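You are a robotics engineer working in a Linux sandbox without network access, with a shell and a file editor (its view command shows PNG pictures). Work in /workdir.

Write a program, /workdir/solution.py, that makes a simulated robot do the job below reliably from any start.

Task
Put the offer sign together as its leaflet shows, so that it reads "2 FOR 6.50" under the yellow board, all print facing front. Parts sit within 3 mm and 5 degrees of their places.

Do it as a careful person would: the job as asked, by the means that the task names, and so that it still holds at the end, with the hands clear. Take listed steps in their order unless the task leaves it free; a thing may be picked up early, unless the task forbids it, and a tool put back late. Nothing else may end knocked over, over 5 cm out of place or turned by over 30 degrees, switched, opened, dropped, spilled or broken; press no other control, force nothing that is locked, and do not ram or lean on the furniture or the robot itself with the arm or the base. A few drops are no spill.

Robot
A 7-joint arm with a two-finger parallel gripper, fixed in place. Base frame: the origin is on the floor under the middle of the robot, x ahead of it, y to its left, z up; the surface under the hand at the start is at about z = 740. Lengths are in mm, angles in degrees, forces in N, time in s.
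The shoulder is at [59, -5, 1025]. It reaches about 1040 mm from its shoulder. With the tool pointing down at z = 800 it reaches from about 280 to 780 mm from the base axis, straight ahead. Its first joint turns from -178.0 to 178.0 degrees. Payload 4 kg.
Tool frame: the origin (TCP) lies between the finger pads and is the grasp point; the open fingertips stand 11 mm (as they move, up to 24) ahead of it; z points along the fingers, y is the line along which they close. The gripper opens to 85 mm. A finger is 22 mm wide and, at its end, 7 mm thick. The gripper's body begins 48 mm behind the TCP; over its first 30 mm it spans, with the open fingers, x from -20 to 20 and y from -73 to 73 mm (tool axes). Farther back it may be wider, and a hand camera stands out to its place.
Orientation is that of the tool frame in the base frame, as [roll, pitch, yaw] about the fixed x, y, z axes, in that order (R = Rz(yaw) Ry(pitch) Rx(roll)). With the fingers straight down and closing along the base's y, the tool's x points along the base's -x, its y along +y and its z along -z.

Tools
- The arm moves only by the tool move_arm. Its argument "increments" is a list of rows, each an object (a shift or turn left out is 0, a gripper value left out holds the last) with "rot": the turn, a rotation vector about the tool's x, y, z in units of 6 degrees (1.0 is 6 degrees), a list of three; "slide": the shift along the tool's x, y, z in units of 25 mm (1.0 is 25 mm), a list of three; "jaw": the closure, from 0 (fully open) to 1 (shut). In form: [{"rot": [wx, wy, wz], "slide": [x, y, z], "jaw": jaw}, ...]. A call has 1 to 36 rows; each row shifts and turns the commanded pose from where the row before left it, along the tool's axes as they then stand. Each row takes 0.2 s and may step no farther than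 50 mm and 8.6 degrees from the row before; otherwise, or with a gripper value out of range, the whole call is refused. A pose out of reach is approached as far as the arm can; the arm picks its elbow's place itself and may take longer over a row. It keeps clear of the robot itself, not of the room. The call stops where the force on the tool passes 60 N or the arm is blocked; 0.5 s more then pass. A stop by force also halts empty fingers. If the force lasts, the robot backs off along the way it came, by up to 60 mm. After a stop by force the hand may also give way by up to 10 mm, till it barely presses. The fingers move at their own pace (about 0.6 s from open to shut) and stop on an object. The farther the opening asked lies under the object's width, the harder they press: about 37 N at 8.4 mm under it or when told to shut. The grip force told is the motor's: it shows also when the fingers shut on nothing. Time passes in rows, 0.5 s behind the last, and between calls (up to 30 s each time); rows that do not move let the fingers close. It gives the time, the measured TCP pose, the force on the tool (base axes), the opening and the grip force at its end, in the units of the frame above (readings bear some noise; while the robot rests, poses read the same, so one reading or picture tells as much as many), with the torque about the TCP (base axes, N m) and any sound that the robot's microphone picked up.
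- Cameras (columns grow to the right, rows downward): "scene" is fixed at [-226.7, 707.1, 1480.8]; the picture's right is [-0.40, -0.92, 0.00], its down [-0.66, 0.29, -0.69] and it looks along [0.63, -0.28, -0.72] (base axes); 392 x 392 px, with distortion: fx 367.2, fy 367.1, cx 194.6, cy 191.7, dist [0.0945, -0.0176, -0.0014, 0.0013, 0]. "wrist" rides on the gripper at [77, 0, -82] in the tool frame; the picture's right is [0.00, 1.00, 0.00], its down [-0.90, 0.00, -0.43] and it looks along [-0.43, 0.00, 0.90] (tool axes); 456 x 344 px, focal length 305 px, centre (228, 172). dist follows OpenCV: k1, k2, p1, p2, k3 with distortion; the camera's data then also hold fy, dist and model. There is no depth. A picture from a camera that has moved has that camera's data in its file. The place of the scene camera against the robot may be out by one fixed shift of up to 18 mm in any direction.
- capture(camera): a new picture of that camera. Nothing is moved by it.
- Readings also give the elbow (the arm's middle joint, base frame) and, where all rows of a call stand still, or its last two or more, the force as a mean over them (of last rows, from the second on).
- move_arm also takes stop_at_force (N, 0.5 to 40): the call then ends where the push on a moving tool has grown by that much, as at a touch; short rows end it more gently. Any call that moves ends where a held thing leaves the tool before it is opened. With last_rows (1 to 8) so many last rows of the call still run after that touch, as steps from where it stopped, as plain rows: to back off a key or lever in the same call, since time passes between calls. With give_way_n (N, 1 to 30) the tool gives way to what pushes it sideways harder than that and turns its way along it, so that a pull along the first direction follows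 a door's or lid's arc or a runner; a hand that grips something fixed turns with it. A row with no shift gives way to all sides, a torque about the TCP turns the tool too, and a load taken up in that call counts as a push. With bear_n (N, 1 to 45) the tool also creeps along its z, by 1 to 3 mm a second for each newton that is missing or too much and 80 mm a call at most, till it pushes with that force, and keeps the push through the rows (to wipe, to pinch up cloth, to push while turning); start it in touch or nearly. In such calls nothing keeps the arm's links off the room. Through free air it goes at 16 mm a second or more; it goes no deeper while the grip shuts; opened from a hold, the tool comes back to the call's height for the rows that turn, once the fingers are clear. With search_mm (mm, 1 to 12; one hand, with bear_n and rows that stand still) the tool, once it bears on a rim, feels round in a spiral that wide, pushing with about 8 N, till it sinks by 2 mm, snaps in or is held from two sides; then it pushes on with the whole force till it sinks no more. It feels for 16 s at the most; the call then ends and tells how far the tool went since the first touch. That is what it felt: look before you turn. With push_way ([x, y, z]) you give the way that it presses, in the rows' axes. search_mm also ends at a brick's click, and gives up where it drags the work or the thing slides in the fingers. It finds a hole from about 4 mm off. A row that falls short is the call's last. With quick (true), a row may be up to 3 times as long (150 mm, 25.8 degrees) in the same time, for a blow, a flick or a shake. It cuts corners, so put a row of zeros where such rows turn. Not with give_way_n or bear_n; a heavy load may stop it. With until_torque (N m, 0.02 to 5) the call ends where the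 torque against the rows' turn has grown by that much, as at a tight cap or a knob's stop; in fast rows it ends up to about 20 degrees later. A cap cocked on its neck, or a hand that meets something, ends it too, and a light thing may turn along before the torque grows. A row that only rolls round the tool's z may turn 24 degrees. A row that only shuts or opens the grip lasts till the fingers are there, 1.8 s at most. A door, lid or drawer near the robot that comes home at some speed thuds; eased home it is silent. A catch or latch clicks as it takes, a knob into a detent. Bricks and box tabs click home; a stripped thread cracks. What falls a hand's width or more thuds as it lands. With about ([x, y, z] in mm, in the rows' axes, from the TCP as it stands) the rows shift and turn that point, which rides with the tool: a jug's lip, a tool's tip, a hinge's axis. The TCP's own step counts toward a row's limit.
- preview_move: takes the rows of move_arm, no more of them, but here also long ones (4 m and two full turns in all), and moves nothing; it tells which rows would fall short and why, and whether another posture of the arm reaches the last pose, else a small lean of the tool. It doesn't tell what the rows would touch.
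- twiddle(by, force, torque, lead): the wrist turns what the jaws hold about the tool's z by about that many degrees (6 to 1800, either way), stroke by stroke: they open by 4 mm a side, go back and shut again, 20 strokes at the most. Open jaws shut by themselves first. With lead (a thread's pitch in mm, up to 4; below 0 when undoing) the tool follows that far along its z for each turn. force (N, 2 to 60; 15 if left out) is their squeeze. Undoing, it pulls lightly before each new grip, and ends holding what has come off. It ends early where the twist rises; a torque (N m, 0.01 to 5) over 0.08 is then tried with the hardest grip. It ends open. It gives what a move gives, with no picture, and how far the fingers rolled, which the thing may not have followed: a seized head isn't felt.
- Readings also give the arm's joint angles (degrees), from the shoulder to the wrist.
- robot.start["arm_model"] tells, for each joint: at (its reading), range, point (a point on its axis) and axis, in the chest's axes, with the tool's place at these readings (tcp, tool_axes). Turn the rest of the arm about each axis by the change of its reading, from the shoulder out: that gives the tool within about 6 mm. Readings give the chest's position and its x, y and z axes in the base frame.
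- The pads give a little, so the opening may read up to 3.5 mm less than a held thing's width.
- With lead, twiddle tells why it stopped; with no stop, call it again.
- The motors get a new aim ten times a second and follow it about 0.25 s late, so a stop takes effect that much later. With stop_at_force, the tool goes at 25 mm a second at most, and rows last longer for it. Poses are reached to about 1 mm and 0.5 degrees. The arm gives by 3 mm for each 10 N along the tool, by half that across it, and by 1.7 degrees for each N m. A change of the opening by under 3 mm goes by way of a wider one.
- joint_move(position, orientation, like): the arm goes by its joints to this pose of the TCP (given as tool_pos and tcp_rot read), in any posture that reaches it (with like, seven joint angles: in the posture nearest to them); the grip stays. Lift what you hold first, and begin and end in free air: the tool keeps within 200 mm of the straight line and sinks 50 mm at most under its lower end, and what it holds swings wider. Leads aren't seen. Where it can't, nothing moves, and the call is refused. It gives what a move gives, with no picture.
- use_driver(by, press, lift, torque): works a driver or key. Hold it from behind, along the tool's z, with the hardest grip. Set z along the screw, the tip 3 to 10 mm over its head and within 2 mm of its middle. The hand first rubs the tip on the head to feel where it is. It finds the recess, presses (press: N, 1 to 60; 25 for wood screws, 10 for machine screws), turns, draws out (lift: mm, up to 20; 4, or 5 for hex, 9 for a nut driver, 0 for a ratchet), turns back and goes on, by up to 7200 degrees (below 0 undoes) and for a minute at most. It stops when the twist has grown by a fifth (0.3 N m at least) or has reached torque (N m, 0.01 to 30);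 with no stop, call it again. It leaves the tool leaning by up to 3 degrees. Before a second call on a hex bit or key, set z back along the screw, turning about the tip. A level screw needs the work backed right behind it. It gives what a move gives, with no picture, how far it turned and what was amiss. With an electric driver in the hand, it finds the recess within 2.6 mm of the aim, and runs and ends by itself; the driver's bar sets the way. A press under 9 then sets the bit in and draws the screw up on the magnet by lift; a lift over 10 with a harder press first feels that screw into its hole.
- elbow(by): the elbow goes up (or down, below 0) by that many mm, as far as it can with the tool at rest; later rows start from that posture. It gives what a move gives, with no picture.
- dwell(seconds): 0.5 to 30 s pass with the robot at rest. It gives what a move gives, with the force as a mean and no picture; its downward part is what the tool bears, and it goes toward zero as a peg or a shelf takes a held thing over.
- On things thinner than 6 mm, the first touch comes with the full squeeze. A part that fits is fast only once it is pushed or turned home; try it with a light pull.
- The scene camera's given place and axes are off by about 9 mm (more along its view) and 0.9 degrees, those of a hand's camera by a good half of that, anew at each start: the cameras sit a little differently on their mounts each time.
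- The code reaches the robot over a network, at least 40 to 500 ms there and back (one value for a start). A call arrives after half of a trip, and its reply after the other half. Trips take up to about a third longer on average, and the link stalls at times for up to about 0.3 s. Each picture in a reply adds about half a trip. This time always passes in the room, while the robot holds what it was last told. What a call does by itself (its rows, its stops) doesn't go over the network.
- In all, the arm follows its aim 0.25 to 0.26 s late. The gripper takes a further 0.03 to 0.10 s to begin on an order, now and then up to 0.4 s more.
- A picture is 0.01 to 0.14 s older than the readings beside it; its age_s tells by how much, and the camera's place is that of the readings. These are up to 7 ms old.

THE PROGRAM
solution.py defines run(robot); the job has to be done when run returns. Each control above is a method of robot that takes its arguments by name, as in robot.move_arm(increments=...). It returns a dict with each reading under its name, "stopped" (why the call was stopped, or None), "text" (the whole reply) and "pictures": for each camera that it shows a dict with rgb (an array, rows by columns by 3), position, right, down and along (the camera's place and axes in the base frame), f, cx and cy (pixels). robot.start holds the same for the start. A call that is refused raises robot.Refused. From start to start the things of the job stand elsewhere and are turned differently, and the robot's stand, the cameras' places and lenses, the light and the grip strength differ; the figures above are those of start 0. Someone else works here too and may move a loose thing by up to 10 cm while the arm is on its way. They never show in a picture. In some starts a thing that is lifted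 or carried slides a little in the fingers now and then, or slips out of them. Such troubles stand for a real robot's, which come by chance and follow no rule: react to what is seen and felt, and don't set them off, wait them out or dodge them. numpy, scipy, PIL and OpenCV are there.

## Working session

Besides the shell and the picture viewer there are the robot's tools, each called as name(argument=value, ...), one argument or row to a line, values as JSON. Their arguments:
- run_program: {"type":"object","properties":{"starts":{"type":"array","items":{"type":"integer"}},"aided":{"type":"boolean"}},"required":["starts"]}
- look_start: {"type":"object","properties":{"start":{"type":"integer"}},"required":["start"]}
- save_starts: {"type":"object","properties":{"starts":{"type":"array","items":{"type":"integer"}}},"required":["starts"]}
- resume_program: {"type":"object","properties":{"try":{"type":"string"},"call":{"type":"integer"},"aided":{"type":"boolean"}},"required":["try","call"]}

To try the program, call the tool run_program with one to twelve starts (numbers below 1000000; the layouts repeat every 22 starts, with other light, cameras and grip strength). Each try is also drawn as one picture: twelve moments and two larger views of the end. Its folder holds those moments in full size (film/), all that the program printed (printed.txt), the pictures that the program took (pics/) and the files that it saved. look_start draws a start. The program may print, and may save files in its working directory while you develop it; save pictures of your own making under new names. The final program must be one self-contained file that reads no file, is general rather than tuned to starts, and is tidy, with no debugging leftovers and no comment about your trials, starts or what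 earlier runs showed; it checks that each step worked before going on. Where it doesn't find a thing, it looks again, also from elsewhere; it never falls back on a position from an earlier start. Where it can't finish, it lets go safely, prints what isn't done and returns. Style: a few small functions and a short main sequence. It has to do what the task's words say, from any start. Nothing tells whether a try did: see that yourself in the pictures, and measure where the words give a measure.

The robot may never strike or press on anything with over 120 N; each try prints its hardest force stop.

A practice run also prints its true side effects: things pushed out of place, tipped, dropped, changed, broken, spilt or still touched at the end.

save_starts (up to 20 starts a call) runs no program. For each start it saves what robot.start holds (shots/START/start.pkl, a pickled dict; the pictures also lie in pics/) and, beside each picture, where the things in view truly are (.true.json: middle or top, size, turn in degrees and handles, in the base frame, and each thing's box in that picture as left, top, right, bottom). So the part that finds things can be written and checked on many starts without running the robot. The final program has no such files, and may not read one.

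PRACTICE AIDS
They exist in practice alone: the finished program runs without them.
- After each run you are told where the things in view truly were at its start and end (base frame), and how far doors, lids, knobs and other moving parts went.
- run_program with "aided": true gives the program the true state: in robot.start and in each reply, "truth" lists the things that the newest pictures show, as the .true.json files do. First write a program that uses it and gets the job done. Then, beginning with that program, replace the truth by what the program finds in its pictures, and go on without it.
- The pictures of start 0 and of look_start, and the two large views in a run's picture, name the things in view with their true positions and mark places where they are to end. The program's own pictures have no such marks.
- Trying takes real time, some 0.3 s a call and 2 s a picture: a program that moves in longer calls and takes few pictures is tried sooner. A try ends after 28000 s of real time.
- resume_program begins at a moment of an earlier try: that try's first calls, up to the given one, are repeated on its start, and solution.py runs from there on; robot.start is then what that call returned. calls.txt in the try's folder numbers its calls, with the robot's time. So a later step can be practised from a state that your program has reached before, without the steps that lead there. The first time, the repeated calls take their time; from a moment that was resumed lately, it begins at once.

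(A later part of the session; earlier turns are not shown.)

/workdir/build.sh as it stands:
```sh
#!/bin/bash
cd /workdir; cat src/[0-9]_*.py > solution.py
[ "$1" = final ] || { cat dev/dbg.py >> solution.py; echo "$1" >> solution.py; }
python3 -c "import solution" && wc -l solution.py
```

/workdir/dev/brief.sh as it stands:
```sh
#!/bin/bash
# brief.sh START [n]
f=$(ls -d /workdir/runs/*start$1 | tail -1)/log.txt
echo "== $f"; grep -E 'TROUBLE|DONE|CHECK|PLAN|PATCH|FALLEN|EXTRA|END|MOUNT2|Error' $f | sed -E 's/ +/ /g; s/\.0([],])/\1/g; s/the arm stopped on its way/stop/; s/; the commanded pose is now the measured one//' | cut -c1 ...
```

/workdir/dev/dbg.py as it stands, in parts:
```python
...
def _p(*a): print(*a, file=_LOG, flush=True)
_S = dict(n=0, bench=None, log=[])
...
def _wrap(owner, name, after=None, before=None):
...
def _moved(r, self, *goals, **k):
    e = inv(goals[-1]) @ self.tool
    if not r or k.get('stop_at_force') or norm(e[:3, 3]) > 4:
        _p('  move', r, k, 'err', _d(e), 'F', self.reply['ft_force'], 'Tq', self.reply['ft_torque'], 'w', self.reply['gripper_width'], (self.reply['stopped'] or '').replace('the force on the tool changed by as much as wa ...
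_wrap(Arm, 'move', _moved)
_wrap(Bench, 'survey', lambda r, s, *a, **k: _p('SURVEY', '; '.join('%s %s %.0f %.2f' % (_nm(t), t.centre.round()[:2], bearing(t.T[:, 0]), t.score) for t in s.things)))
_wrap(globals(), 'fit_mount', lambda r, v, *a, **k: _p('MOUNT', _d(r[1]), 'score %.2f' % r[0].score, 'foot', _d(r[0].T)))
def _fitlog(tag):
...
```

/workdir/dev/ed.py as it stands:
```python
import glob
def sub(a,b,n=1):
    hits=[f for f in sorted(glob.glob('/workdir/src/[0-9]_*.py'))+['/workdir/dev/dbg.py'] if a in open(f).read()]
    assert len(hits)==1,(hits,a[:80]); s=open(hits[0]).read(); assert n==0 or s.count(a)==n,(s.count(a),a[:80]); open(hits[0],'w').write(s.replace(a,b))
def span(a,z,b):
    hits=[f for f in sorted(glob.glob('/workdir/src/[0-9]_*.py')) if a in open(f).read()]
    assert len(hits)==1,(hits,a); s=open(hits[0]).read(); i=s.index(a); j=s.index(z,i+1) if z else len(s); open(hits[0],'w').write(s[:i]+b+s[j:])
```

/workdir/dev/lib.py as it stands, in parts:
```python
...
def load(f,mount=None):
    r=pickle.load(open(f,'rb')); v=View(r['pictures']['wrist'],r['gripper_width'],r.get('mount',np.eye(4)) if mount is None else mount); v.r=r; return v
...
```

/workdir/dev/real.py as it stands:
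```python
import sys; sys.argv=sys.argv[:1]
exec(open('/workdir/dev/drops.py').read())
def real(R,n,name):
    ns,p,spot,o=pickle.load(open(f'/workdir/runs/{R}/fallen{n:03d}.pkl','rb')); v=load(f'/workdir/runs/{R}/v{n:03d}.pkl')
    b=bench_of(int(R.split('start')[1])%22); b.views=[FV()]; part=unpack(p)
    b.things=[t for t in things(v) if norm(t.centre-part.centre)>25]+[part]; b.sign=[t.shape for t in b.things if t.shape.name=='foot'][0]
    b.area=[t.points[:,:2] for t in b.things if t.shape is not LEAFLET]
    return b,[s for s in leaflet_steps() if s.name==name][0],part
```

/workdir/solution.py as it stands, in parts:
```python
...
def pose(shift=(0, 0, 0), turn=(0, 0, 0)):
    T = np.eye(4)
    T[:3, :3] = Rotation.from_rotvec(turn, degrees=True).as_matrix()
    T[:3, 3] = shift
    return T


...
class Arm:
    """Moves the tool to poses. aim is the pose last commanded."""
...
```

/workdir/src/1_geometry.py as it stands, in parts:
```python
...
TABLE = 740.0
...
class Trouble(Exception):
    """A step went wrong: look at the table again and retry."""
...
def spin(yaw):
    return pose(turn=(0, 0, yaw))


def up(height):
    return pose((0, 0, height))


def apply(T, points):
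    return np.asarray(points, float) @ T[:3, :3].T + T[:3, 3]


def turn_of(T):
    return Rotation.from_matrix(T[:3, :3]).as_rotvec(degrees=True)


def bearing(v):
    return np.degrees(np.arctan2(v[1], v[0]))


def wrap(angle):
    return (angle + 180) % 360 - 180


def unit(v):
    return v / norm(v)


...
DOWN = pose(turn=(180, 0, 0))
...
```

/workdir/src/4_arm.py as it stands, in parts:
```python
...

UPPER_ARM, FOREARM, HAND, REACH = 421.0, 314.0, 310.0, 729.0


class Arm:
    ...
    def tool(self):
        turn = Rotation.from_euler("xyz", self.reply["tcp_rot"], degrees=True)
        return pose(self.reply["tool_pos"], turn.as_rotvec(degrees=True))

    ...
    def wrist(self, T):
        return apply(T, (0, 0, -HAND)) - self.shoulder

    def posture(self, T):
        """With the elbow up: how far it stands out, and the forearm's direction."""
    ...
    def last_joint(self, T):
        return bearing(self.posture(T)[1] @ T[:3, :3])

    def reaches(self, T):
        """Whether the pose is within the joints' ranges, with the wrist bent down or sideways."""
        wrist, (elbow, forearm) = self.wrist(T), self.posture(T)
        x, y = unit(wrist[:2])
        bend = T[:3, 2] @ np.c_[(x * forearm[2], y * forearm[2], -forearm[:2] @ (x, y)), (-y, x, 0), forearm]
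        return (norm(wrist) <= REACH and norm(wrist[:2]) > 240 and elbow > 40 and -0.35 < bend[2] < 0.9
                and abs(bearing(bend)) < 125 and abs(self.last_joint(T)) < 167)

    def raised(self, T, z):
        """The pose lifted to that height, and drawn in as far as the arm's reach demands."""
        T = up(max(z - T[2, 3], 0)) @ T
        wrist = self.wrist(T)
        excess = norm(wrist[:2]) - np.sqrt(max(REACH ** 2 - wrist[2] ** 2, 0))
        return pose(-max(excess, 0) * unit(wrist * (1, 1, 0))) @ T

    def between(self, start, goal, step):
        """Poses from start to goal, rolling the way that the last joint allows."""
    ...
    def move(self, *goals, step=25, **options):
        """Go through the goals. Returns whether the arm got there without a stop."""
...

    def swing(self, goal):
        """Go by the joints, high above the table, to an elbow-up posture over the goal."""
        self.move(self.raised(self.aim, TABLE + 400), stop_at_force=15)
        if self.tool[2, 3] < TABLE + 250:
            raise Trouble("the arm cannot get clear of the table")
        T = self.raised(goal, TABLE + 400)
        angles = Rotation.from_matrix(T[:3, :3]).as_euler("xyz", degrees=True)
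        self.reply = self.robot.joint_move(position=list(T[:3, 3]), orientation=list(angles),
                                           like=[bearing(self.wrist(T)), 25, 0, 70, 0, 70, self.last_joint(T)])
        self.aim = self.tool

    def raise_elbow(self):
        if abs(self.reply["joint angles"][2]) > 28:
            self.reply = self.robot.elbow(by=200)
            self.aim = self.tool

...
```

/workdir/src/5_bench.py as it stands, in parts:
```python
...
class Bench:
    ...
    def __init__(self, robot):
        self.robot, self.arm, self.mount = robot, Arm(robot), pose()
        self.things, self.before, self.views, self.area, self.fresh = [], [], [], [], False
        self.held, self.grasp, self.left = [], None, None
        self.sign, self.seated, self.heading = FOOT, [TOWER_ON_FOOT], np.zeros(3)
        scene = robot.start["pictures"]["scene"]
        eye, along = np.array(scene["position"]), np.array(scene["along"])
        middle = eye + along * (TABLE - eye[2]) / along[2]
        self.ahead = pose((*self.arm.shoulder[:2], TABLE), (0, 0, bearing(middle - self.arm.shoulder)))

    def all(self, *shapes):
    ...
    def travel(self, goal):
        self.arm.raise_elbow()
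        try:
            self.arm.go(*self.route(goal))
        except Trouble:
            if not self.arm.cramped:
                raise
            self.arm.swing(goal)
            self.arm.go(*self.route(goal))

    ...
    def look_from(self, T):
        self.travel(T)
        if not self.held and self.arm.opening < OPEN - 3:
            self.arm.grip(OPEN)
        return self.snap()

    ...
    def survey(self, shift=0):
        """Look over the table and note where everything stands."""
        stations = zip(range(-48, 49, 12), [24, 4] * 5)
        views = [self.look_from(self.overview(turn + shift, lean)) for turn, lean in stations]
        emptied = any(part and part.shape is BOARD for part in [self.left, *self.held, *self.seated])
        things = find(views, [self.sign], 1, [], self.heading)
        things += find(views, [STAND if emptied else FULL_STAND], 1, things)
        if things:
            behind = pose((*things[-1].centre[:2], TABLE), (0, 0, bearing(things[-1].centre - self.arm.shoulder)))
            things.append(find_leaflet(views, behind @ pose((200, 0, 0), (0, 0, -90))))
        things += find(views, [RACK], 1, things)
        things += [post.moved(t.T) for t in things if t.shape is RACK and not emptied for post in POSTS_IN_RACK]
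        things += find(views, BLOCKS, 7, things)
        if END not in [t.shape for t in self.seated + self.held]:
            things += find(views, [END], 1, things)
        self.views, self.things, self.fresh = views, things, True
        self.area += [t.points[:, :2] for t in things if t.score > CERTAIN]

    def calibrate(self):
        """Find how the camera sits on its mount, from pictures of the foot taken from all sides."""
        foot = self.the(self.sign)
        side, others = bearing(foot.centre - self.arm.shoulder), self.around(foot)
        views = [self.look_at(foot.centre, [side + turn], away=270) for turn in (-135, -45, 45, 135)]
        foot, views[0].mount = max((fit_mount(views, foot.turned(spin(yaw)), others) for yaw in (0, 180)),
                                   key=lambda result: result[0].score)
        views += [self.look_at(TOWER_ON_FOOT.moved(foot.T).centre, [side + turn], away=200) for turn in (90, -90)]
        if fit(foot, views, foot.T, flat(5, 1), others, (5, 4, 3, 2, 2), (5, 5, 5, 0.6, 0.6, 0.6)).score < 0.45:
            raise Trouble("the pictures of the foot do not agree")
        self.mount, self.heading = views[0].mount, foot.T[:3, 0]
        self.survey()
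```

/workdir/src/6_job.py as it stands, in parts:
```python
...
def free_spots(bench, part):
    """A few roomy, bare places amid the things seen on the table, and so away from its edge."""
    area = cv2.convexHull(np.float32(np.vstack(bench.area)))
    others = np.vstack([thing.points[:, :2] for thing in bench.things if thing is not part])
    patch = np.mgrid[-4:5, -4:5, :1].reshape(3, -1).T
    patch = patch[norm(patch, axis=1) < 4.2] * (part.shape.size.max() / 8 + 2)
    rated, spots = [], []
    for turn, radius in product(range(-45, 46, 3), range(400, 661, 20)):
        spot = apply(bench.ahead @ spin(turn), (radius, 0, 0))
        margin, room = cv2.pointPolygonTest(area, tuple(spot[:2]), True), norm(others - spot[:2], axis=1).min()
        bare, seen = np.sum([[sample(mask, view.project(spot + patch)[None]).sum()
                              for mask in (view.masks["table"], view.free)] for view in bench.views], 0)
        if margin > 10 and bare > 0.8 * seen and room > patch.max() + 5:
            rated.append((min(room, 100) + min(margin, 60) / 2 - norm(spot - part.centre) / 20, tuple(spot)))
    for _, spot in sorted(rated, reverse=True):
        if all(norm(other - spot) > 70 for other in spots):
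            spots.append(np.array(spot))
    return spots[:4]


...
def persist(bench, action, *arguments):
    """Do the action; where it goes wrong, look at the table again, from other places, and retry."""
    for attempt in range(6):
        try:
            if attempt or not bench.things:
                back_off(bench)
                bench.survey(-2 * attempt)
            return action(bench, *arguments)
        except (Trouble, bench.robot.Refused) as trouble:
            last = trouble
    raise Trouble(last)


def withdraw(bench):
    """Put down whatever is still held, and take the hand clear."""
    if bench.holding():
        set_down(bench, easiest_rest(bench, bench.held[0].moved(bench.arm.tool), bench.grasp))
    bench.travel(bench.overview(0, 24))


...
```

```bash
cd /workdir; for s in 220 230 231 223; do echo "== $s"; grep -m1 -B16 -E 'cannot get clear' runs/021_start$s/log.txt | grep -E 'pic|elbow|move False' | cut -c1-130 ; done; ls shots/0 shots/0/pics; head -c 500 shots/0/pics/*scene.true.json; cat dev/kin.py | head -60
```

```text
== 220
  move False {'step': 1.2, 'stop_at_force': 4} err [ -0.6   0.9 -12.9] [ 0.1 -0.1 -0. ] F [-0.1, -0.5, 0.5] Tq [0.0, -0.02, 0.02] 
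  [pic 65 call 235 t=571] q [49. 39.  2. 85. -2. 56. 86.]
  move False {'step': 1.2, 'stop_at_force': 8} err [ 0.1 -0.1 -6.4] [ 0.1 -0.2 -0. ] F [0.7, -0.3, 1.1] Tq [0.02, 0.03, -0.02] w 2
  [pic 66 call 245 t=596] q [ 60.  31. -14. 111.  56.  44. 162.]
  move False {} err [ 1.3 25.9  8.8] [13.5 -1.7  3.7] F [-0.4, 1.0, -0.3] Tq [-0.06, -0.06, 0.01] w 85.5  call 246
  move False {'stop_at_force': 15} err [-30.9  28.1 226.5] [0.1 0.4 0.5] F [0.1, 0.3, 0.3] Tq [0.0, 0.04, 0.01] w 85.5  call 247
== 230
  elbow [ 87.  31.  25. 116. -21.  38. -19.] 
  [pic 60 call 233 t=565] q [51. 37. -2. 89.  1. 54. 84.]
  move False {'step': 1.2, 'stop_at_force': 8} err [  0.4  -0.2 -11.1] [0.  0.  0.3] F [-0.4, -0.9, 0.1] Tq [-0.03, -0.04, 0.02] w
  move False {'step': 1.2, 'stop_at_force': 8} err [ -0.9  -0.  -11. ] [ 0.1  0.  -0.2] F [1.4, -1.8, 1.6] Tq [-0.02, 0.0, -0.02] 
  [pic 61 call 245 t=592] q [ 62.  30. -18. 113.  58.  45. 158.]
  move False {} err [ 1.3 21.   7.8] [11.3 -1.1  3.1] F [-0.2, -0.4, -0.4] Tq [-0.02, 0.0, 0.06] w 85.2  call 246
  move False {'stop_at_force': 15} err [-34.2  18.9 225.6] [0.1 0.1 0.5] F [0.7, 0.1, -0.3] Tq [0.06, 0.01, -0.03] w 85.2  call 24
== 231
  [pic 63 call 225 t=582] q [ 35.  46. -43.  84.  33.  62.  60.]
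  move False {'step': 1.2, 'stop_at_force': 8} err [-0.1 -0.5 -6.3] [ 0.3 -0.1  0. ] F [-0.5, -0.3, 1.2] Tq [-0.04, -0.03, -0.03] 
  elbow [ 46.  42. -23.  86.  18.  56.  72.] 
  [pic 64 call 236 t=609] q [ 55.  35. -38. 111.  68.  54. 154.]
  elbow [ 67.  31. -20. 112.  60.  45. 160.] 
  move False {} err [ 1.4 26.6  8.1] [13.6 -1.9  4. ] F [-0.4, -0.1, -0.1] Tq [-0.03, -0.1, -0.01] w 85.0  call 238
  move False {'stop_at_force': 15} err [-30.4  27.8 225.9] [0.2 0.4 0.1] F [0.4, 0.8, -0.4] Tq [0.0, 0.01, 0.0] w 85.0  call 239
== 223
  elbow [-13.  42. -29. 118.  80. -19.  23.] 
  [pic 26 call 59 t=179] q [ 53.  36.  25.  97. 156. -53. -66.]
  [pic 27 call 61 t=183] q [ 83.  37.  22.  95. 161. -56. -33.]
  [pic 28 call 63 t=188] q [  89.   55.   42.   63.  141.  -71. -114.]
  elbow [  77.   51.   15.   63.  164.  -65. -127.] 
  move False {} err [-31.2 -40.5  -2.1] [  3.5  -2.9 -74.5] F [-0.2, -0.9, -0.6] Tq [-0.07, 0.0, 0.0] w 85.0  call 65
  move False {'stop_at_force': 15} err [ -6.9  -1.1 259.5] [ 0.1 -0.1 -0.4] F [0.8, 0.2, 0.0] Tq [0.0, 0.0, -0.04] w 85.0  call 66
shots/0:
pics
start.pkl

shots/0/pics:
000_scene.json
000_scene.png
000_scene.true.json
000_wrist.json
000_wrist.png
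000_wrist.true.json
{"time_s": 0.0, "things": [{"name": "sign foot", "centre": [332.0, 477.0, 771.0], "size": [278.0, 72.0, 62.0], "yaw": -47.0, "tilt": 0, "foot_top_z": [740.0, 802.0], "box": [146, 172, 218, 261]}, {"name": "figure two block", "centre": [219.0, 327.0, 765.0], "size": [39.0, 22.0, 50.0], "yaw": -30.0, "tilt": 0, "foot_top_z": [740.0, 790.0], "box": [254, 209, 265, 235]}, {"name": "word block", "centre": [214.0, 633.0, 765.0], "size": [63.0, 22.0, 50.0], "yaw": 27.0, "tilt": 0, "foot_top_z": [740.0,class Kin:
    def __init__(s,start):
        m=start['arm_model']; s.at=np.array(m['at']); s.lim=np.array(m['range'])
        A=np.array(start['chest axes']).T; o=np.array(start['chest position'])
        s.pt=np.array(m['point'])@A.T+o; s.ax=np.array(m['axis'])@A.T
        s.p=A@np.array(m['tcp'])+o; s.R=A@np.array(m['tool_axes']).T
    def fk(s,q):
        R=np.eye(3); t=np.zeros(3); P=[];Z=[]
        for Ri,pt,ax in zip(Rot.from_rotvec(s.ax*np.radians(q-s.at)[:,None]).as_matrix(),s.pt,s.ax):
            P.append(R@pt+t); Z.append(R@ax); t=t+R@(pt-Ri@pt); R=R@Ri
        return R@s.p+t,R@s.R,np.array(P),np.array(Z)
    def ik(s,p,R):
        b,h,_=heading(p,R); q0=np.array([b,40,0,70,0,70,h]); q=q0.copy()
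        W=np.array([1,1,.05,1,1,1,1.]); lo,hi=s.lim[:,0]+10,s.lim[:,1]-10
        for i in range(60):
            q=np.clip(q,lo,hi); pp,RR,P,Z=s.fk(q)
            e=np.r_[(p-pp)/300,Rot.from_matrix(R@RR.T).as_rotvec()]
            if np.linalg.norm(e)<1e-3: return q
            J=np.vstack([np.cross(Z,pp-P).T/300,Z.T]); w=W.copy()
            for k in range(2):
                d=w*((J*w).T@np.linalg.solve((J*w)@(J*w).T+1e-5*np.eye(6),e))
                w[((q<=lo)&(d<0))|((q>=hi)&(d>0))]=0
            d=np.degrees(d); q=q+d*min(1,20/np.abs(d).max())
```

```bash
cd /workdir; for v in 014 018; do echo "=== $v"; awk '/def wrist/,/def move/' bak/src_$v/4_arm.py; done; awk '/def look_at/,/def overview/' bak/src_014/5_bench.py; python3 - <<'EOF'
import json,glob,numpy as np,os
for s in range(22):
    A={}
    for f in glob.glob(f'/workdir/shots/{s}/pics/*.true.json'):
        for t in json.load(open(f))['things']:
            n=t.get('name'); m=t.get('centre')
            if m and any(k in n for k in('figure','word block','sign foot','end piece','grooved post','offer board')): A[n+str(m)]=(np.degrees(np.arctan2(m[1]+5,m[0]-59)),np.hypot(m[1]+5,m[0]-59))
    a=np.array(list(A.values())); print(s,a.min(0).round(),a.max(0).round(),[round(v[0]) for k,v in A.items() if 'foot' in k],end=' | ')
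EOF
```

```text
=== 014
    def wrist(self, T):
        return apply(T, (0, 0, -HAND)) - self.shoulder

    def posture(self, T):
        """With the elbow up: how far it stands out, and the forearm's direction in the tool's axes."""
        wrist = self.wrist(T)
        span = min(norm(wrist), REACH)
        along = (UPPER_ARM ** 2 - FOREARM ** 2 + span ** 2) / (2 * span)
        upward = unit((0, 0, wrist @ wrist) - wrist * wrist[2])
        elbow = unit(wrist) * along + upward * np.sqrt(max(UPPER_ARM ** 2 - along ** 2, 0))
        return elbow[:2] @ unit(wrist[:2]), unit(wrist - elbow) @ T[:3, :3]

    def reaches(self, T):
        wrist, (elbow, forearm) = self.wrist(T), self.posture(T)
        return (norm(wrist) <= REACH and norm(wrist[:2]) > 240 and elbow > 40
                and -0.35 < forearm[2] < 0.9 and abs(bearing(forearm)) < 167)

    def raised(self, T, z):
        """The pose lifted to that height, and drawn in as far as the arm's reach demands."""
        T = up(max(z - T[2, 3], 0)) @ T
        wrist = self.wrist(T)
        excess = norm(wrist[:2]) - np.sqrt(max(REACH ** 2 - wrist[2] ** 2, 0))
        return pose(-max(excess, 0) * unit(wrist * (1, 1, 0))) @ T

    def between(self, start, goal, step):
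        """Poses from start to goal, rolling the way that the last joint allows."""
        def numbers(T):
            roll = bearing((T[0, 0] - T[1, 1], T[1, 0] + T[0, 1]))
            around = bearing(self.wrist(T)) + bearing(self.posture(T)[1])
            return np.r_[T[:3, 3], turn_of(T @ DOWN @ spin(-roll)), around + wrap(roll - around)]

        a, b = numbers(start), numbers(goal)
        count = int(max(norm((b - a)[:3]) / step, norm((b - a)[3:]) / 7)) + 2
        return [pose(n[:3], n[3:6]) @ spin(n[6]) @ DOWN for n in np.linspace(a, b, count)]

    def move(self, *goals, step=25, **options):
=== 018
    def wrist(self, T):
        return apply(T, (0, 0, -HAND)) - self.shoulder

    def posture(self, T):
        """With the elbow up: how far it stands out, and the forearm's direction in the tool's axes."""
        wrist = self.wrist(T)
        span = min(norm(wrist), REACH)
        along = (UPPER_ARM ** 2 - FOREARM ** 2 + span ** 2) / (2 * span)
        upward = unit((0, 0, wrist @ wrist) - wrist * wrist[2])
        elbow = unit(wrist) * along + upward * np.sqrt(max(UPPER_ARM ** 2 - along ** 2, 0))
        return elbow[:2] @ unit(wrist[:2]), unit(wrist - elbow) @ T[:3, :3]

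    def reaches(self, T):
        wrist, (elbow, forearm) = self.wrist(T), self.posture(T)
        return (norm(wrist) <= REACH and norm(wrist[:2]) > 240 and elbow > 40
                and -0.35 < forearm[2] < 0.9 and abs(bearing(forearm)) < 167)

    def raised(self, T, z):
        """The pose lifted to that height, and drawn in as far as the arm's reach demands."""
        T = up(max(z - T[2, 3], 0)) @ T
        wrist = self.wrist(T)
        excess = norm(wrist[:2]) - np.sqrt(max(REACH ** 2 - wrist[2] ** 2, 0))
        return pose(-max(excess, 0) * unit(wrist * (1, 1, 0))) @ T

    def between(self, start, goal, step):
        """Poses from start to goal, rolling the way that the last joint allows."""
        def numbers(T):
            roll = bearing((T[0, 0] - T[1, 1], T[1, 0] + T[0, 1]))
            around = bearing(self.wrist(T)) + bearing(self.posture(T)[1])
            return np.r_[T[:3, 3], turn_of(T @ DOWN @ spin(-roll)), around + wrap(roll - around)]

        a, b = numbers(start), numbers(goal)
        count = int(max(norm((b - a)[:3]) / step, norm((b - a)[3:]) / 7)) + 2
        return [pose(n[:3], n[3:6]) @ spin(n[6]) @ DOWN for n in np.linspace(a, b, count)]

    def move(self, *goals, step=25, **options):
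    def look_at(self, target, sides, slants=(25, 12, 0), away=230):
        """A picture of the target from the first slant and side that the hand can get to."""
        def effort(T):
            return 3 * np.degrees(np.arccos(min(-T[2, 2], 1))) + 2 * len(self.arm.between(self.arm.aim, T, 50))

        for slant, side in product(slants, sides):
            eye = pose(target) @ spin(side) @ pose(turn=(0, slant, 0)) @ up(away) @ DOWN
            poses = [eye @ spin(roll) @ pose(turn=(pitch, 0, 0)) @ inv(CAMERA)
                     for roll, pitch in product(range(0, 360, 15), (-3, 14))]
            for T in sorted(filter(self.arm.reaches, poses), key=effort):
                if T[2, 2] < -0.65 and self.clearance(T) > 25:
                    self.travel(T)
                    return self.snap()
        raise Trouble("there is no way to get a close look")

    def overview(self, turn, lean):
0 [ 24. 369.] [ 86. 712.] [60] | 1 [ 36. 346.] [ 92. 709.] [66] | 2 [ 35. 427.] [ 97. 731.] [69] | 3 [ 30. 484.] [ 78. 739.] [50] | 4 [ 37. 401.] [ 83. 823.] [63] | 5 [ 26. 406.] [ 82. 754.] [72] | 6 [ 32. 359.] [ 79. 813.] [61] | 7 [ 27. 448.] [ 88. 749.] [60] | 8 [ 11. 304.] [ 82. 687.] [50] | 9 [ 16. 410.] [ 85. 706.] [50] | 10 [ 29. 399.] [ 82. 805.] [65] | 11 [ 46. 392.] [ 92. 731.] [71] | 12 [ 36. 469.] [ 91. 725.] [65] | 13 [ 35. 368.] [ 90. 836.] [71] | 14 [ 38. 434.] [ 94. 840.] [73] | 15 [ 32. 441.] [ 95. 817.] [70] | 16 [-104.  398.] [-40. 734.] [-68] | 17 [ 40. 379.] [ 95. 770.] [60] | 18 [ 40. 386.] [ 96. 794.] [66] | 19 [ 30. 361.] [ 86. 738.] [57] | 20 [ 20. 333.] [ 90. 683.] [65] | 21 [ 40. 459.] [ 90. 791.] [64] | 
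```

```bash
cd /workdir; cat src/[0-9]_*.py > solution.py; cat >> solution.py <<'EOF'
def run(robot):
    print(robot.start['text'])
    a=Arm(robot) if 'arm_model' in robot.start else None
    T=pose(robot.start['tool_pos'],Rotation.from_euler('xyz',robot.start['tcp_rot'],degrees=True).as_rotvec(degrees=True))
    u=list(T[2,:3])
    for rows in ([{'slide':u}]*6,[{'slide':u,'rot':[0,0,1]}]*6,[{'slide':u,'rot':[0,0,-1]}]*6):
        print(robot.preview_move(increments=rows)['text'])
    print(robot.preview_move(increments=rows).keys())
EOF
```

```text
(no output)
```

resume_program(
  try="021_start220",
  call=246,
)

```text
start 220: the program ran to its end; ended at 578 s after 4 calls; force stops 1, the hardest at 70 N; side effects: none; picture: runs/022_start220/film.png
truly, at the start (base frame, mm): sign foot middle [332.0, 477.0, 771.0], turned -47.0 degrees; figure two block middle [219.0, 327.0, 765.0], turned -30.0 degrees; word block middle [214.0, 633.0, 765.0], turned 27.0 degrees; figure six block middle [576.0, 226.0, 765.0], turned -29.0 degrees; figure five block middle [445.0, 593.0, 765.0], turned 152.0 degrees; figure zero block middle [317.0, 328.0, 765.0], turned -178.0 degrees; end piece middle [99.0, 563.0, 765.0], turned -49.0 degrees; grooved post middle [556.0, 491.0, 798.0], turned -136.0 degrees; grooved post middle [592.0, 454.0, 798.0], turned -136.0 degrees; offer board middle [432.0, 512.0, 785.0], turned -44.0 degrees; figure eight block middle [158.0, 430.0, 765.0], turned -50.0 degrees
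truly, at the end (base frame, mm): sign foot middle [331.0, 477.0, 771.0], turned -48.0 degrees; figure two block middle [219.0, 327.0, 765.0], turned -30.0 degrees; word block middle [214.0, 633.0, 765.0], turned 27.0 degrees; figure six block middle [576.0, 226.0, 765.0], turned -29.0 degrees; figure five block middle [445.0, 593.0, 765.0], turned 152.0 degrees; figure zero block middle [317.0, 328.0, 765.0], turned -178.0 degrees; end piece middle [99.0, 563.0, 765.0], turned -49.0 degrees; grooved post middle [556.0, 491.0, 798.0], turned -136.0 degrees; grooved post middle [592.0, 454.0, 798.0], turned -136.0 degrees; offer board middle [433.0, 510.0, 785.0], turned -44.0 degrees; card holder middle [432.0, 511.0, 751.0], turned -44.0 degrees; figure eight block middle [158.0, 430.0, 765.0], turned -50.0 degrees; figure three block middle [474.0, 271.0, 765.0], turned -44.0 degrees; post holder middle [574.0, 473.0, 755.0], turned -46.0 degrees; sign leaflet middle [530.0, 745.0, 873.0], turned -48.0 degrees
clock: 577.8
tool_pos: [350.2, 432.8, 1057.9]
tcp_rot: [-166.5, -36.1, -43.2]
ft_force: [0.2, -0.1, -1.4]
mean force: [-0.18, -0.08, 0.01]
ft_torque: [-0.01, 0.01, 0.0]
gripper_width: 85.3
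grasp_force: 0.0
joint angles: [111.3, 72.9, 119.2, 77.4, -50.5, 92.7, -56.4]
elbow: [-76.0, 380.4, 1144.5]
joints allow a turn about the tool's z of: [130.0, -290.0]
chest position: [-0.1, 0.0, 1024.8]
chest axes: [[1.0, 0.0, 0.0], [0.0, 1.0, 0.0], [0.0, 0.0, 1.0]]
stops so far: 3, the hardest at 70 N
every row is in reach
every row is in reach
every row is in reach
dict_keys(['stopped', 'text', 'every row is in reach', 'pictures'])
```

```bash
cd /workdir; grep -A8 'pic 24 ' runs/021_start223/log.txt | cut -c1-230; grep -A8 'pic 38 ' runs/021_start223/log.txt | cut -c1-130; cat > dev/t11.py <<'EOF'
exec(open('/workdir/dev/lib.py').read())
class R: start=pickle.load(open('/workdir/shots/0/start.pkl','rb'))
arm=Arm(R); L=[]
for f in sorted(glob.glob('/workdir/runs/0[12][145-9]_*/v*.pkl')):
    if '/011_' in f: continue
    r=pickle.load(open(f,'rb')); arm.reply=r; T=arm.tool; q=r['joint angles']
    wrist,(elbow,forearm)=arm.wrist(T),arm.posture(T); x,y=unit(wrist[:2])
    bend=T[:3,2]@np.c_[(x*forearm[2],y*forearm[2],-forearm[:2]@(x,y)),(-y,x,0),forearm]
    L.append((f[14:],q,[bearing(wrist),norm(wrist[:2]),bearing(bend),np.degrees(np.arccos(bend[2])),arm.last_joint(T),np.degrees(np.arccos(-T[2,2]))]))
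Q=np.array([l[1] for l in L]); E=np.array([l[2] for l in L]); print(len(L))
for p in (0,.5,2,10,50,90,98,99.5,100): print(p,np.percentile(Q,p,axis=0).round(),np.percentile(E,p,axis=0).round())
for l in L:
    if l[1][5]<27 and '223' not in l[0] or abs(l[1][6])>172: print(l[0],np.round(l[1]),np.round(l[2]))
for l in L:
    if '223' in l[0] and l[0][-7:-4] in ('025',): print(l[0],np.round(l[1]),np.round(l[2]))
EOF
python3 dev/t11.py
```

```text
  [pic 24 call 54 t=133] q [ 87.  23. -11.  64.   6.  69.  -3.]
SURVEY foot [425. 430.] -47 0.86; stand [492. 530.] -66 0.71; leaflet [745. 610.] -44 0.00; rack [668. 382.] -42 0.68; post [649. 399.] -132 0.00; post [688. 364.] -132 0.00; block34 [192. 612.] -27 0.80; block44 [264. 465.] -50 0
MOUNT2 [1.1 2.7 5.4] [-0.3 -0.4  0.3]
  [pic 25 call 56 t=170] q [-28.  52. -53. 118. -25.  -3. 136.]
    explain block34 0.80 [590.8 314.6 740. ] [  0.    0.  -39.9]
    read_block 3 0.80 [590.8 314.6 740. ] [  0.    0.  -39.9]
  elbow [-13.  42. -29. 118.  80. -19.  23.] 
  [pic 26 call 59 t=179] q [ 53.  36.  25.  97. 156. -53. -66.]
    explain block44 0.82 [462.2 258.9 740. ] [  -0.    -0.  -118.5]
  [pic 38 call 101 t=299] q [  20.   39.   18.  119. -101.   47. -165.]
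    explain block34 0.80 [591.1 314.7 740. ] [  0.    0.  -39.8]
    read_block 3 0.80 [591.1 314.7 740. ] [  0.    0.  -39.8]
  [pic 39 call 103 t=307] q [  52.   59.  -47.   61. -141.  -71. -158.]
    explain block34 0.80 [275.  549.1 740. ] [  -0.    -0.  -135.3]
    read_block 5 0.80 [275.  549.1 740. ] [  -0.    -0.  -135.3]
  elbow [  61.   53.  -22.   61. -164.  -65. -145.] 
  [pic 40 call 106 t=317] q [  41.   59.  -65.   82. -124.  -78.   25.]
    explain block34 0.75 [203.  536.8 740. ] [ 0.   0.  66.7]
3459
0 [ -50.    5. -103.   14. -161.  -98. -176.] [ -23.  271.  -81.   27. -167.   nan]
0.5 [ -28.   14.  -79.   20. -149.  -94. -160.] [ -11.  327.  -52.   31. -164.   nan]
2 [  -2.   14.  -64.   30.  -57.   13. -132.] [   0.  377.  -26.   35. -151.   nan]
10 [ 25.  16. -44.  59. -24.  48. -85.] [  23.  423.   -4.   47. -108.   nan]
50 [57. 30. -3. 72.  0. 67.  3.] [ 62. 485.   0.  65.   0.  nan]
90 [ 88.  56.  32. 102.  28.  89. 124.] [ 89. 623.   4.  89. 138.  nan]
98 [100.  67.  56. 118.  54.  92. 158.] [112. 697.  21.  91. 165.  nan]
99.5 [108.  71.  68. 127.  82. 102. 164.] [123. 713.  85. 101. 167.  nan]
100 [132.  81. 101. 134. 168. 109. 176.] [131. 724. 103. 112. 169.  nan]
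014_start180/v051.pkl [109.  50.  23.  88.   9.  24. -55.] [ 96. 541. -44.  31. -82.  30.]
015_start182/v044.pkl [102.  50.  43. 124.  40.  21.  51.] [ 72. 371. -73.  48.  22.  45.]
019_start210/v067.pkl [ 13.  56. -49. 114. -24.  12. -78.] [ 45. 411.  82.  43. -32.  45.]
021_start220/v034.pkl [  6.  46. -39.  87.  42.  65. 175.] [  29.  519.  -12.   55. -163.   10.]
021_start220/v057.pkl [ 35.  69. -53.  38.  32. 104. 175.] [  48.  684.   10.  102. -167.   23.]
021_start220/v061.pkl [ 30.  71. -62.  38.  40. 106. 176.] [  45.  682.    9.  102. -164.   23.]
021_start226/v051.pkl [ 132.   46.   66.  126.  -17.   13. -113.] [ 88. 349. -75.  41. 159.  41.]
021_start226/v060.pkl [-18.  34. -43. 120. -10.  16. 150.] [  13.  358.   60.   30. -164.   30.]
021_start228/v068.pkl [-50.  58. -49. 117. -27.  10. 108.] [-17. 389.  85.  43. 154.  45.]
021_start228/v084.pkl [-50.  59. -50. 117. -23.   9. 104.] [-17. 388.  86.  44. 155.  45.]
021_start228/v090.pkl [  84.   55.   70.   85.  -38.   90. -175.] [ 50. 536.  -3.  77. 146.  20.]
021_start228/v095.pkl [  92.   69.   96.   89.  -57.  107. -176.] [ 52. 513.   2.  73. 131.  16.]
021_start228/v103.pkl [-25.  30. -35. 121. -26.  24. 175.] [   2.  352.   55.   35. -159.   30.]
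021_start228/v156.pkl [  82.   50.   72.   79.  -33.   97. -175.] [ 48. 537.  -4.  88. 148.  20.]
021_start228/v167.pkl [-26.  31. -36. 122. -27.  22. 175.] [   2.  348.   56.   34. -158.   30.]
021_start229/v037.pkl [ 33.  70. -62.  39.  40. 107. 176.] [  48.  679.    9.  102. -163.   23.]
021_start229/v040.pkl [-16.  43. -55. 127.  16.   1. 105.] [  23.  326.   91.   34. -155.   41.]
021_start229/v047.pkl [-24.  47. -59. 124.  21.   7. 105.] [  17.  343.   84.   37. -158.   41.]
021_start229/v051.pkl [-24.  50. -70. 104.  26.  58. 175.] [  18.  432.   27.   59. -134.   24.]
021_start229/v082.pkl [-25.  45. -54. 121. -12.  11. 142.] [  12.  360.   77.   39. -160.   41.]
021_start229/v087.pkl [-28.  46. -52. 118. -14.  16. 147.] [   8.  380.   72.   41. -162.   41.]
021_start230/v050.pkl [ 37.  65. -48.  46.  26.  99. 176.] [  52.  666.   10.   98. -166.   23.]
021_start230/v054.pkl [ 32.  66. -56.  46.  34. 101. 175.] [  49.  663.    9.   97. -163.   23.]
021_start230/v057.pkl [ 12.  42. -47. 129.  10.   9.  63.] [ 46. 321.  74.  30. 143.  30.]
021_start231/v055.pkl [ 45.  68. -53.  40.  32. 103. 175.] [  59.  679.   10.  101. -166.   23.]
021_start231/v060.pkl [ 41.  70. -61.  40.  39. 106. 176.] [  56.  680.    9.  102. -163.   24.]
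021_start223/v025.pkl [-28.  52. -53. 118. -25.  -3. 136.] [   8.  385.  100.   36. -163.   46.]/workdir/dev/t11.py:9: RuntimeWarning: invalid value encountered in arccos
  L.append((f[14:],q,[bearing(wrist),norm(wrist[:2]),bearing(bend),np.degrees(np.arccos(bend[2])),arm.last_joint(T),np.degrees(np.arccos(-T[2,2]))]))
```

```bash
cd /workdir; cat > /tmp/e5.py <<'EOF'
exec(open('dev/ed.py').read())
span('    def reaches(self, T):','    def raised(','''    def reaches(self, T):
        """Whether the pose is within the joints' ranges, with the wrist bent downward."""
        wrist, (elbow, forearm) = self.wrist(T), self.posture(T)
        downward = np.cross(unit(np.cross((0, 0, 1), wrist)), forearm)
        return (norm(wrist) <= REACH and norm(wrist[:2]) > 240 and elbow > 40 and abs(self.last_joint(T)) < 167
                and -0.35 < T[:3, 2] @ forearm < 0.9 and T[:3, 2] @ downward > 0.25)

''')
span('    def between(self, start, goal, step):','    def move(self','''    def between(self, start, goal, step):
        """Poses from start to goal, rolling the way that the last joint allows."""
        def numbers(T, joint):
            roll, around = bearing((T[0, 0] - T[1, 1], T[1, 0] + T[0, 1])), bearing(self.wrist(T)) + joint
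            return np.r_[T[:3, 3], turn_of(T @ DOWN @ spin(-roll)), around + wrap(roll - around)]

        now = self.reply["joint angles"][6] if np.allclose(start, self.aim) else 0
        first, last = now + wrap(self.last_joint(start) - now), self.last_joint(goal)
        if abs(wrap(last - first)) < 25:
            last = first + wrap(last - first)
        a, b = numbers(start, first), numbers(goal, last)
        count = int(max(norm((b - a)[:3]) / step, norm((b - a)[3:]) / 7)) + 2
        return [pose(n[:3], n[3:6]) @ spin(n[6]) @ DOWN for n in np.linspace(a, b, count)]

''')
span('    def swing(self, goal):','    def raise_elbow','''    def untangle(self, goal):
        """Go by the joints, high above the table, to the elbow-up posture of this pose."""
        self.move(self.raised(self.aim, TABLE + 350), stop_at_force=15)
        if self.tool[2, 3] < TABLE + 250:
            raise Trouble("the arm cannot get clear of the table")
        angles = Rotation.from_matrix(goal[:3, :3]).as_euler("xyz", degrees=True)
        self.reply = self.robot.joint_move(position=list(goal[:3, 3]), orientation=list(angles),
                                           like=[bearing(self.wrist(goal)), 25, 0, 70, 0, 70, self.last_joint(goal)])
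        self.aim = self.tool

''')
sub("self.arm.swing(goal)","self.arm.untangle(self.overview(self.ahead))")
sub("UPPER_ARM, FOREARM, HAND, REACH = 421.0, 314.0, 310.0, 729.0\n","UPPER_ARM, FOREARM, HAND, REACH = 421.0, 314.0, 310.0, 729.0\nSWEEP = 85.0  # Turned farther, the raised elbow comes near the robot's body.\n")
sub("        self.ahead = pose((*self.arm.shoulder[:2], TABLE), (0, 0, bearing(middle - self.arm.shoulder)))\n","        self.ahead = np.clip(bearing(middle - self.arm.shoulder), 10 - SWEEP, SWEEP - 10)\n")
span('    def overview(self, turn, lean):','        emptied =','''    def outward(self, azimuth, radius):
        """A frame on the table, its x pointing away from the robot."""
        return pose((*self.arm.shoulder[:2], TABLE), (0, 0, azimuth)) @ pose((radius, 0, 0))

    def overview(self, azimuth, lean=24):
        return self.outward(azimuth, 480) @ up(690) @ DOWN @ pose(turn=(0, lean, 0)) @ up(HAND)

    def survey(self, inset=0):
        """Look over the table and note where everything stands."""
        right, left = np.clip([self.ahead - 48, self.ahead + 48], -SWEEP, SWEEP)
        stations = zip(np.linspace(right + inset, left - inset, 9), [24, 4] * 5)
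        views = [self.look_from(self.overview(*station)) for station in stations]
''')
sub("bench.survey(-2 * attempt)","bench.survey(inset=1.5 * attempt)")
sub("bench.overview(0, 24)","bench.overview(bench.ahead)")
sub("apply(bench.ahead @ spin(turn), (radius, 0, 0))","bench.outward(bench.ahead + turn, radius)[:3, 3]")
sub("        self.mount, self.heading = views[0].mount, foot.T[:3, 0]\n","        self.mount, self.heading, self.ahead = views[0].mount, foot.T[:3, 0], side\n")
sub('''            return 3 * np.degrees(np.arccos(min(-T[2, 2], 1))) + 2 * len(self.arm.between(self.arm.aim, T, 50))''',
'''            tilt, twist = np.degrees(np.arccos(min(-T[2, 2], 1))), abs(self.arm.last_joint(T))
            return 3 * tilt + 2 * max(twist - 150, 0) + 2 * len(self.arm.between(self.arm.aim, T, 50))''')
sub("""'call', _S.get('calls'))
_wrap(Arm, 'move', _moved)""","""'call', _S.get('calls'))
    if not r and self.cramped: _p('  CRAMPED', np.round(self.reply['joint angles']), [l for l in self.reply['text'].split('\\n') if 'reach' in l])
_wrap(Arm, 'move', _moved)""")
EOF
python3 /tmp/e5.py; ./build.sh; grep -n ahead dev/drops.py dev/real.py; cat dev/drops.py; dev/brief.sh 228 70; grep -A22 'PICKED end' runs/021_start230/log.txt | cut -c1-200
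```

```text
1456 solution.py
import sys
__name__='x'
exec(open('/workdir/dev/plan.py').read())
class FV:
    masks={'table':np.ones((4,4),np.float32)}; free=masks['table']
    def project(s,p): return p[...,:2]*0
def cases(n,seed=0):
    rng=np.random.default_rng(seed)
    for c in range(n):
        i=c%22; b=bench_of(i); b.views=[FV()]; b.area=[t.points[:,:2] for t in b.things if t.shape is not LEAFLET]
        k=rng.integers(8); steps=list(leaflet_steps()); foot=b.the(FOOT); ok=True
        for j,st in enumerate(steps[:k+1]):
            cc=[t for t in b.all(st.shape) if t.text in (None,st.name)]
            if cc: b.things.remove(cc[0])
            if j<k: b.seated.append(Thing(st.shape,st.place))
        if not cc: continue
        b.sign=joined(PLATE,*b.seated); b.update(foot,Thing(b.sign,foot.T))
        u=min(1,rng.uniform(0,1.25)); p=cc[0].centre*(1-u)+u*(foot.T@st.place)[:3,3]+rng.normal(0,30,3)
        ups=[t for t in SQUARE_TURNS if abs(t[2,2])<.5] if st.shape is POST else [t for t in SQUARE_TURNS if t[2,0]<.5]+[t for t in SQUARE_TURNS if abs(t[2,1])>.5]*3
        turn=spin(rng.uniform(0,360))@ups[rng.integers(len(ups))]
        S=np.vstack([t.solids for t in b.things]); a0=rng.uniform(0,360); gap=rng.uniform(0,20)
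        for r,a in product(range(0,200,4),range(0,360,30)):
            part=on_table(st.shape,p+spin(a+a0)[:3,0]*r,turn)
            if distance(part.points,S).min()>gap: break
        part.text=cc[0].text; b.things.append(part)
        yield c,b,st,part
def simulate(b,st,part):
    log=''
    for _ in range(4):
        try: g,put=choose(b,st,part)
        except Trouble: return log+'X'
        log+='s'*PK[-1][2]
        if put.func is insert: return log+'I'
        new=replace(part,T=put.args[2]); b.update(part,new); part=new; log+='U' if part.upright else 'L'
    return log+'X'
if 'choose' not in globals():
    PK=[]
    def pick(b,p,g,w): PK.append((g,w,not np.allclose(p.T@g.T,w.T)))
    def choose(b,st,part): return 0,take(b,st,part)
def plot(b,part,txt):
    im=np.full((300,300,3),255,np.uint8)
    for t in b.things+[part]:
        for s in t.solids: cv2.polylines(im,[cv2.convexHull(np.int32((s[:,:2]-part.centre[:2])*(1,-1)+150))],True,(255,0,0) if t is part else (0,0,0))
    cv2.putText(im,txt,(3,14),0,.5,(0,0,255)); im[-1]=im[:,-1]=128; return im
if len(sys.argv)>2:
    from collections import Counter
    C=Counter(); L=[]; t0=time.time()
    for c,b,st,part in cases(int(sys.argv[1]),int(sys.argv[2])):
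        r=simulate(b,st,part); C[st.shape.name,r]+=1
        if r.endswith('X'): L.append(plot(b,part,'%d %s %s r%.0f'%(c,st.name,r,norm(part.centre[:2]))))
    print(sorted(C.items()),time.time()-t0)
    if L: sheet(L[:24],6,'/workdir/pics/d%s.png'%sys.argv[2])
== /workdir/runs/021_start228/log.txt
MOUNT2 [-1.1 1.6 8.5] [-0.2 0.4 -0.1]
 PLAN 2 [520.2 84.3 740. ] [ -0. -0. -165.4] w22 c1.0 -> insert joint 0
TROUBLE the foot is not where it was call 71
 EXTRA move_arm 74 {'heard': 'thud'}
TROUBLE stop (stopped in row 14: the held thing left the tool) call 74
 CHECK 2 absent
 PATCHES near [ 553. 52. 1018.] [[563, 112, 783]]
 FALLEN block34 0.74 pics [42, 43, 44, 45] [563.92 111.62 765.75] up [ 0. -0.01 1. ]
 PLAN 2 [561.3 111. 740.8] [ -0.3 0.7 -162.7] w22 c1.0 -> insert joint 0
TROUBLE stop (stopped in row 8: the held thing left the tool) call 118
 CHECK 2 absent
 PATCHES near [519. 148. 856.] [[519, 108, 751]]
 FALLEN block34 0.69 pics [58, 59, 60, 61] [518.22 108.82 751.4 ] up [-0. -1. -0.]
 PLAN block34 [538.2 124.1 751.4] [ 84.5 -36.3 -36.5] w39 c1.3 -> set_aside [583.3 140.7 751. ] [ 87.8 -23.5 -23.5]
 FALLEN block34 0.74 pics [64, 65, 66, 67] [568.66 119.31 751.49] up [-0. -1. -0.01]
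 PLAN block34 [583.4 139.6 751.3] [ 87.5 -23.3 -23.7] w39 c3.5 -> set_aside [566.3 119. 740. ] [ -0. -0. -150.]
TROUBLE stop (stopped in row 3: the force on the tool changed by as much as was asked; the commanded pose now lies on the row's line, as far along as 
 CHECK 2 absent
 PATCHES near [569. 120. 751.] [[569, 120, 751]]
 FALLEN block34 0.72 pics [80, 81, 82, 83] [568.65 119.41 751.43] up [-0. -1. -0.]
 PLAN block34 [583.4 139.7 751.4] [ 87.6 -23.4 -23.7] w39 c3.5 -> set_aside [527.4 109.5 740. ] [ -0. -0. -150.]
 PLAN 2 [528.3 109.8 740. ] [ -0. -0. -149.8] w22 c1.0 -> insert joint 0
 CHECK 2 0.71 [ 0.2 -0.1 0.1] [-0.5 0.1 -0. ]
DONE 2
 PLAN FOR [192.3 527.8 740. ] [ -0. -0. -165.7] w22 c1.0 -> insert joint 0
 CHECK FOR 0.78 [ 0.6 -0.5 -0.2] [-0.2 -0.1 -0.1]
DONE FOR
 PLAN 6. [202.4 261.8 740. ] [ 0. 0. 160.9] w22 c1.2 -> set_aside [320.2 425.2 740. ] [ 0. 0. 150.]
 PLAN 6. [320.2 425.2 740. ] [ 0. 0. 150.] w22 c1.0 -> insert joint 0
 CHECK 6. 0.72 [ 1. -0.7 -0.2] [-0.9 -0.1 0.2]
DONE 6.
 PLAN 5 [366.9 606.3 740. ] [ -0. -0. -133.9] w22 c1.0 -> insert joint 0
 CHECK 5 0.71 [ 0.7 -0.4 0.4] [-0.3 -0. -0. ]
DONE 5
 PLAN 0 [126.5 476.6 740. ] [ 0. 0. 34.1] w22 c1.0 -> insert joint 0
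 CHECK 0 0.71 [ 0.1 -0. 0.2] [-0.3 0.1 0.2]
DONE 0
 PLAN end piece [397.7 368.9 740. ] [ 0. 0. -81.8] w22 c1.0 -> insert joint 0
TROUBLE stop (stopped in row 14: the held thing left the tool) call 395
 CHECK end piece absent
 PATCHES near [312. 391. 855.] [[357, 381, 759], [157, 246, 807], [97, 346, 823], [242, 121, 871], [162, 381, 767]]
 FALLEN end piece 0.72 pics [128, 129, 130, 131] [358.04 381.7 765.4 ] up [-0. -0. 1.]
 PLAN end piece [357.3 379.2 740.4] [ 0.1 0.2 -106.3] w22 c1.0 -> insert joint 0
 EXTRA move_arm 440 {'heard': 'thud'}
TROUBLE stop (stopped in row 13: the held thing left the tool) call 440
 CHECK end piece absent
 PATCHES near [288. 396. 855.] [[328, 386, 751], [163, 241, 807], [98, 341, 807], [363, 326, 815], [248, 111, 871]]
 FALLEN end piece 0.72 pics [144, 145, 146, 147] [329.39 385.79 765.41] up [-0. -0.01 1. ]
 PLAN end piece [327.8 383.7 740.4] [ -0.1 0.6 -123.6] w22 c1.0 -> insert joint 0
 CHECK end piece 0.63 [ 1. 0.5 -0.1] [ 0.8 -0.9 1. ]
DONE end piece
 PLAN post [575. 218.6 746. ] [ -0.4 0.2 -166.4] w14 c1.2 -> insert joint 0
 CHECK left post 0.72 [-0.6 -0. 0. ] [-0.2 0.2 0. ]
DONE left post
 PLAN post [562.5 268.8 746. ] [ -0.4 -0.1 -166.3] w14 c1.0 -> insert joint 180
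 CHECK right post 0.74 [-0.3 0.3 -0.1] [0.1 0. 0.2]
DONE right post
 PLAN board [407.4 477.5 746. ] [ -0.5 0.2 -45. ] w3 c1.0 -> insert joint 0
 CHECK board 0.79 [-0.7 0.2 0.4] [-0.2 -0.1 0.1]
DONE board
DONE 3
DONE 8.
END cpu 316 pics 169 calls 590
  PICKED end piece grasp [-2.6  8.5 40.8] [ 110.4 -110.4   29.6] skew [ 0.  0. -0.] [-0.  0. -0.] w 32.8 37.0
  elbow [ 65.  62. -17.  56.   4.  35.  21.] 
  [pic 57 call 216 t=528] q [ 12.  42. -47. 129.  10.   9.  63.]
    track end piece 0.71 [-0.5 -0.1  0.4] [ 0.2 -0.   0. ]
  move False {'step': 2, 'stop_at_force': 3} err [ 2.5 -1.8 -3.7] [-0.1 -0.5  0.1] F [0.5, -0.8, -0.3] Tq [-0.01, 0.01, 0.01] w 32.8 stopped in row 19: touch call 217
  SEAT [-103.  -143.4  -11.6] [   0.3   -0.5 -107.3]
  elbow [ 28.  30. -16. 131. -61.  25. 135.] 
  [pic 58 call 223 t=544] q [ 96.  32.  36. 108. -30.  45.  57.]
    explain end piece 0.78 [197.4 365.6 740. ] [  -0.    -0.  -150.5]
  PLAN end piece [197.4 365.6 740. ] [  -0.    -0.  -150.5] w22 c1.0 -> insert joint 0
  elbow [ 92.  31.  30. 108. -26.  44.  53.] 
  [pic 59 call 227 t=550] q [104.  35.  50. 115. -38.  47.  -2.]
    track end piece 0.76 [-0.1 -0.7  0. ] [0.  0.  0.1]
  move True {'stop_at_force': 4} err [-0.6  0.8  0.6] [-0.2  0.1  0. ] F [-1.1, 0.4, 0.3] Tq [0.01, -0.06, -0.05] w 40.4  call 228
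  move True {'stop_at_force': 15} err [ 0.9  0.5 -0.2] [-0.1  0.1  0. ] F [0.3, 0.0, -1.0] Tq [-0.01, -0.03, -0.03] w 22.1  call 230
  PICKED end piece grasp [-0.  -0.  43.8] [  0. 180.   0.] skew [0. 0. 0.] [ 0. -0.  0.] w 22.1 37.0
  elbow [ 87.  31.  25. 116. -21.  38. -19.] 
  [pic 60 call 233 t=565] q [51. 37. -2. 89.  1. 54. 84.]
    track end piece 0.58 [-0.  -0.   0.2] [-0.2  0.   0.1]
    track foot 0.69 [-0.1  0.4  0. ] [ 0.   0.  -0.1]
    shift [ 0.41 -0.14  0.  ]
  move True {'step': 3, 'stop_at_force': 4} err [-1.1  0.5 -0.9] [-0.4  0.  -0.2] F [0.2, -1.3, -1.0] Tq [0.0, -0.03, 0.02] w 22.1  call 235
  move True {'step': 1.2, 'stop_at_force': 4} err [ 1.   0.8 -0.3] [ 0.   0.  -0.2] F [0.6, -0.2, 0.1] Tq [0.02, 0.0, -0.04] w 22.1  call 236
  move True {'step': 4, 'stop_at_force': 10} err [ 0.2  0.3 -0. ] [0.  0.  0.3] F [-0.2, -0.6, -0.2] Tq [-0.01, 0.01, -0.01] w 22.1  call 237
  move False {'step': 1.2, 'stop_at_force': 8} err [  0.4  -0.2 -11.1] [0.  0.  0.3] F [-0.4, -0.9, 0.1] Tq [-0.03, -0.04, 0.02] w 22.1 stopped in row 8: touch call 238
  move True {'step': 4, 'stop_at_force': 10} err [-0.8  0.3 -0.5] [ 0.  -0.1 -0.2] F [1.8, -0.7, -0.2] Tq [-0.02, -0.04, -0.04] w 22.1  call 239
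  move False {'step': 1.2, 'stop_at_force': 8} err [ -0.9  -0.  -11. ] [ 0.1  0.  -0.2] F [1.4, -1.8, 1.6] Tq [-0.02, 0.0, -0.02] w 22.1 stopped in row 8: touch call 240
  SEAT [-0.6 -0.2  5. ] [-0.1  0.   0.2]
  [pic 61 call 245 t=592] q [ 62.  30. -18. 113.  58.  45. 158.]
  move False {} err [ 1.3 21.   7.8] [11.3 -1.1  3.1] F [-0.2, -0.4, -0.4] Tq [-0.02, 0.0, 0.06] w 85.2  call 246
TROUBLE the arm stopped on its way (out of reach) call 246
  move False {'stop_at_force': 15} err [-34.2  18.9 225.6] [0.1 0.1 0.5] F [0.7, 0.1, -0.3] Tq [0.06, 0.01, -0.03] w 85.2  call 247
TROUBLE the arm cannot get clear of the table call 247
  move True {'stop_at_force': 15} err [0.  0.1 0.2] [ 0.  -0.  -0.1] F [-0.4, 0.6, 0.2] Tq [-0.05, 0.04, 0.01] w 85.2  call 249
  elbow [  27.   79. -108.   82.   85.  118.  176.] 
  [pic 62 call 253 t=610] q [-41.  36. -68.  63.  43.  78. -25.]
  elbow [-28.  26. -33.  63.  18.  70. -11.] 
  [pic 63 call 256 t=615] q [-16.  27. -35.  63.  16.  91. -11.]
```

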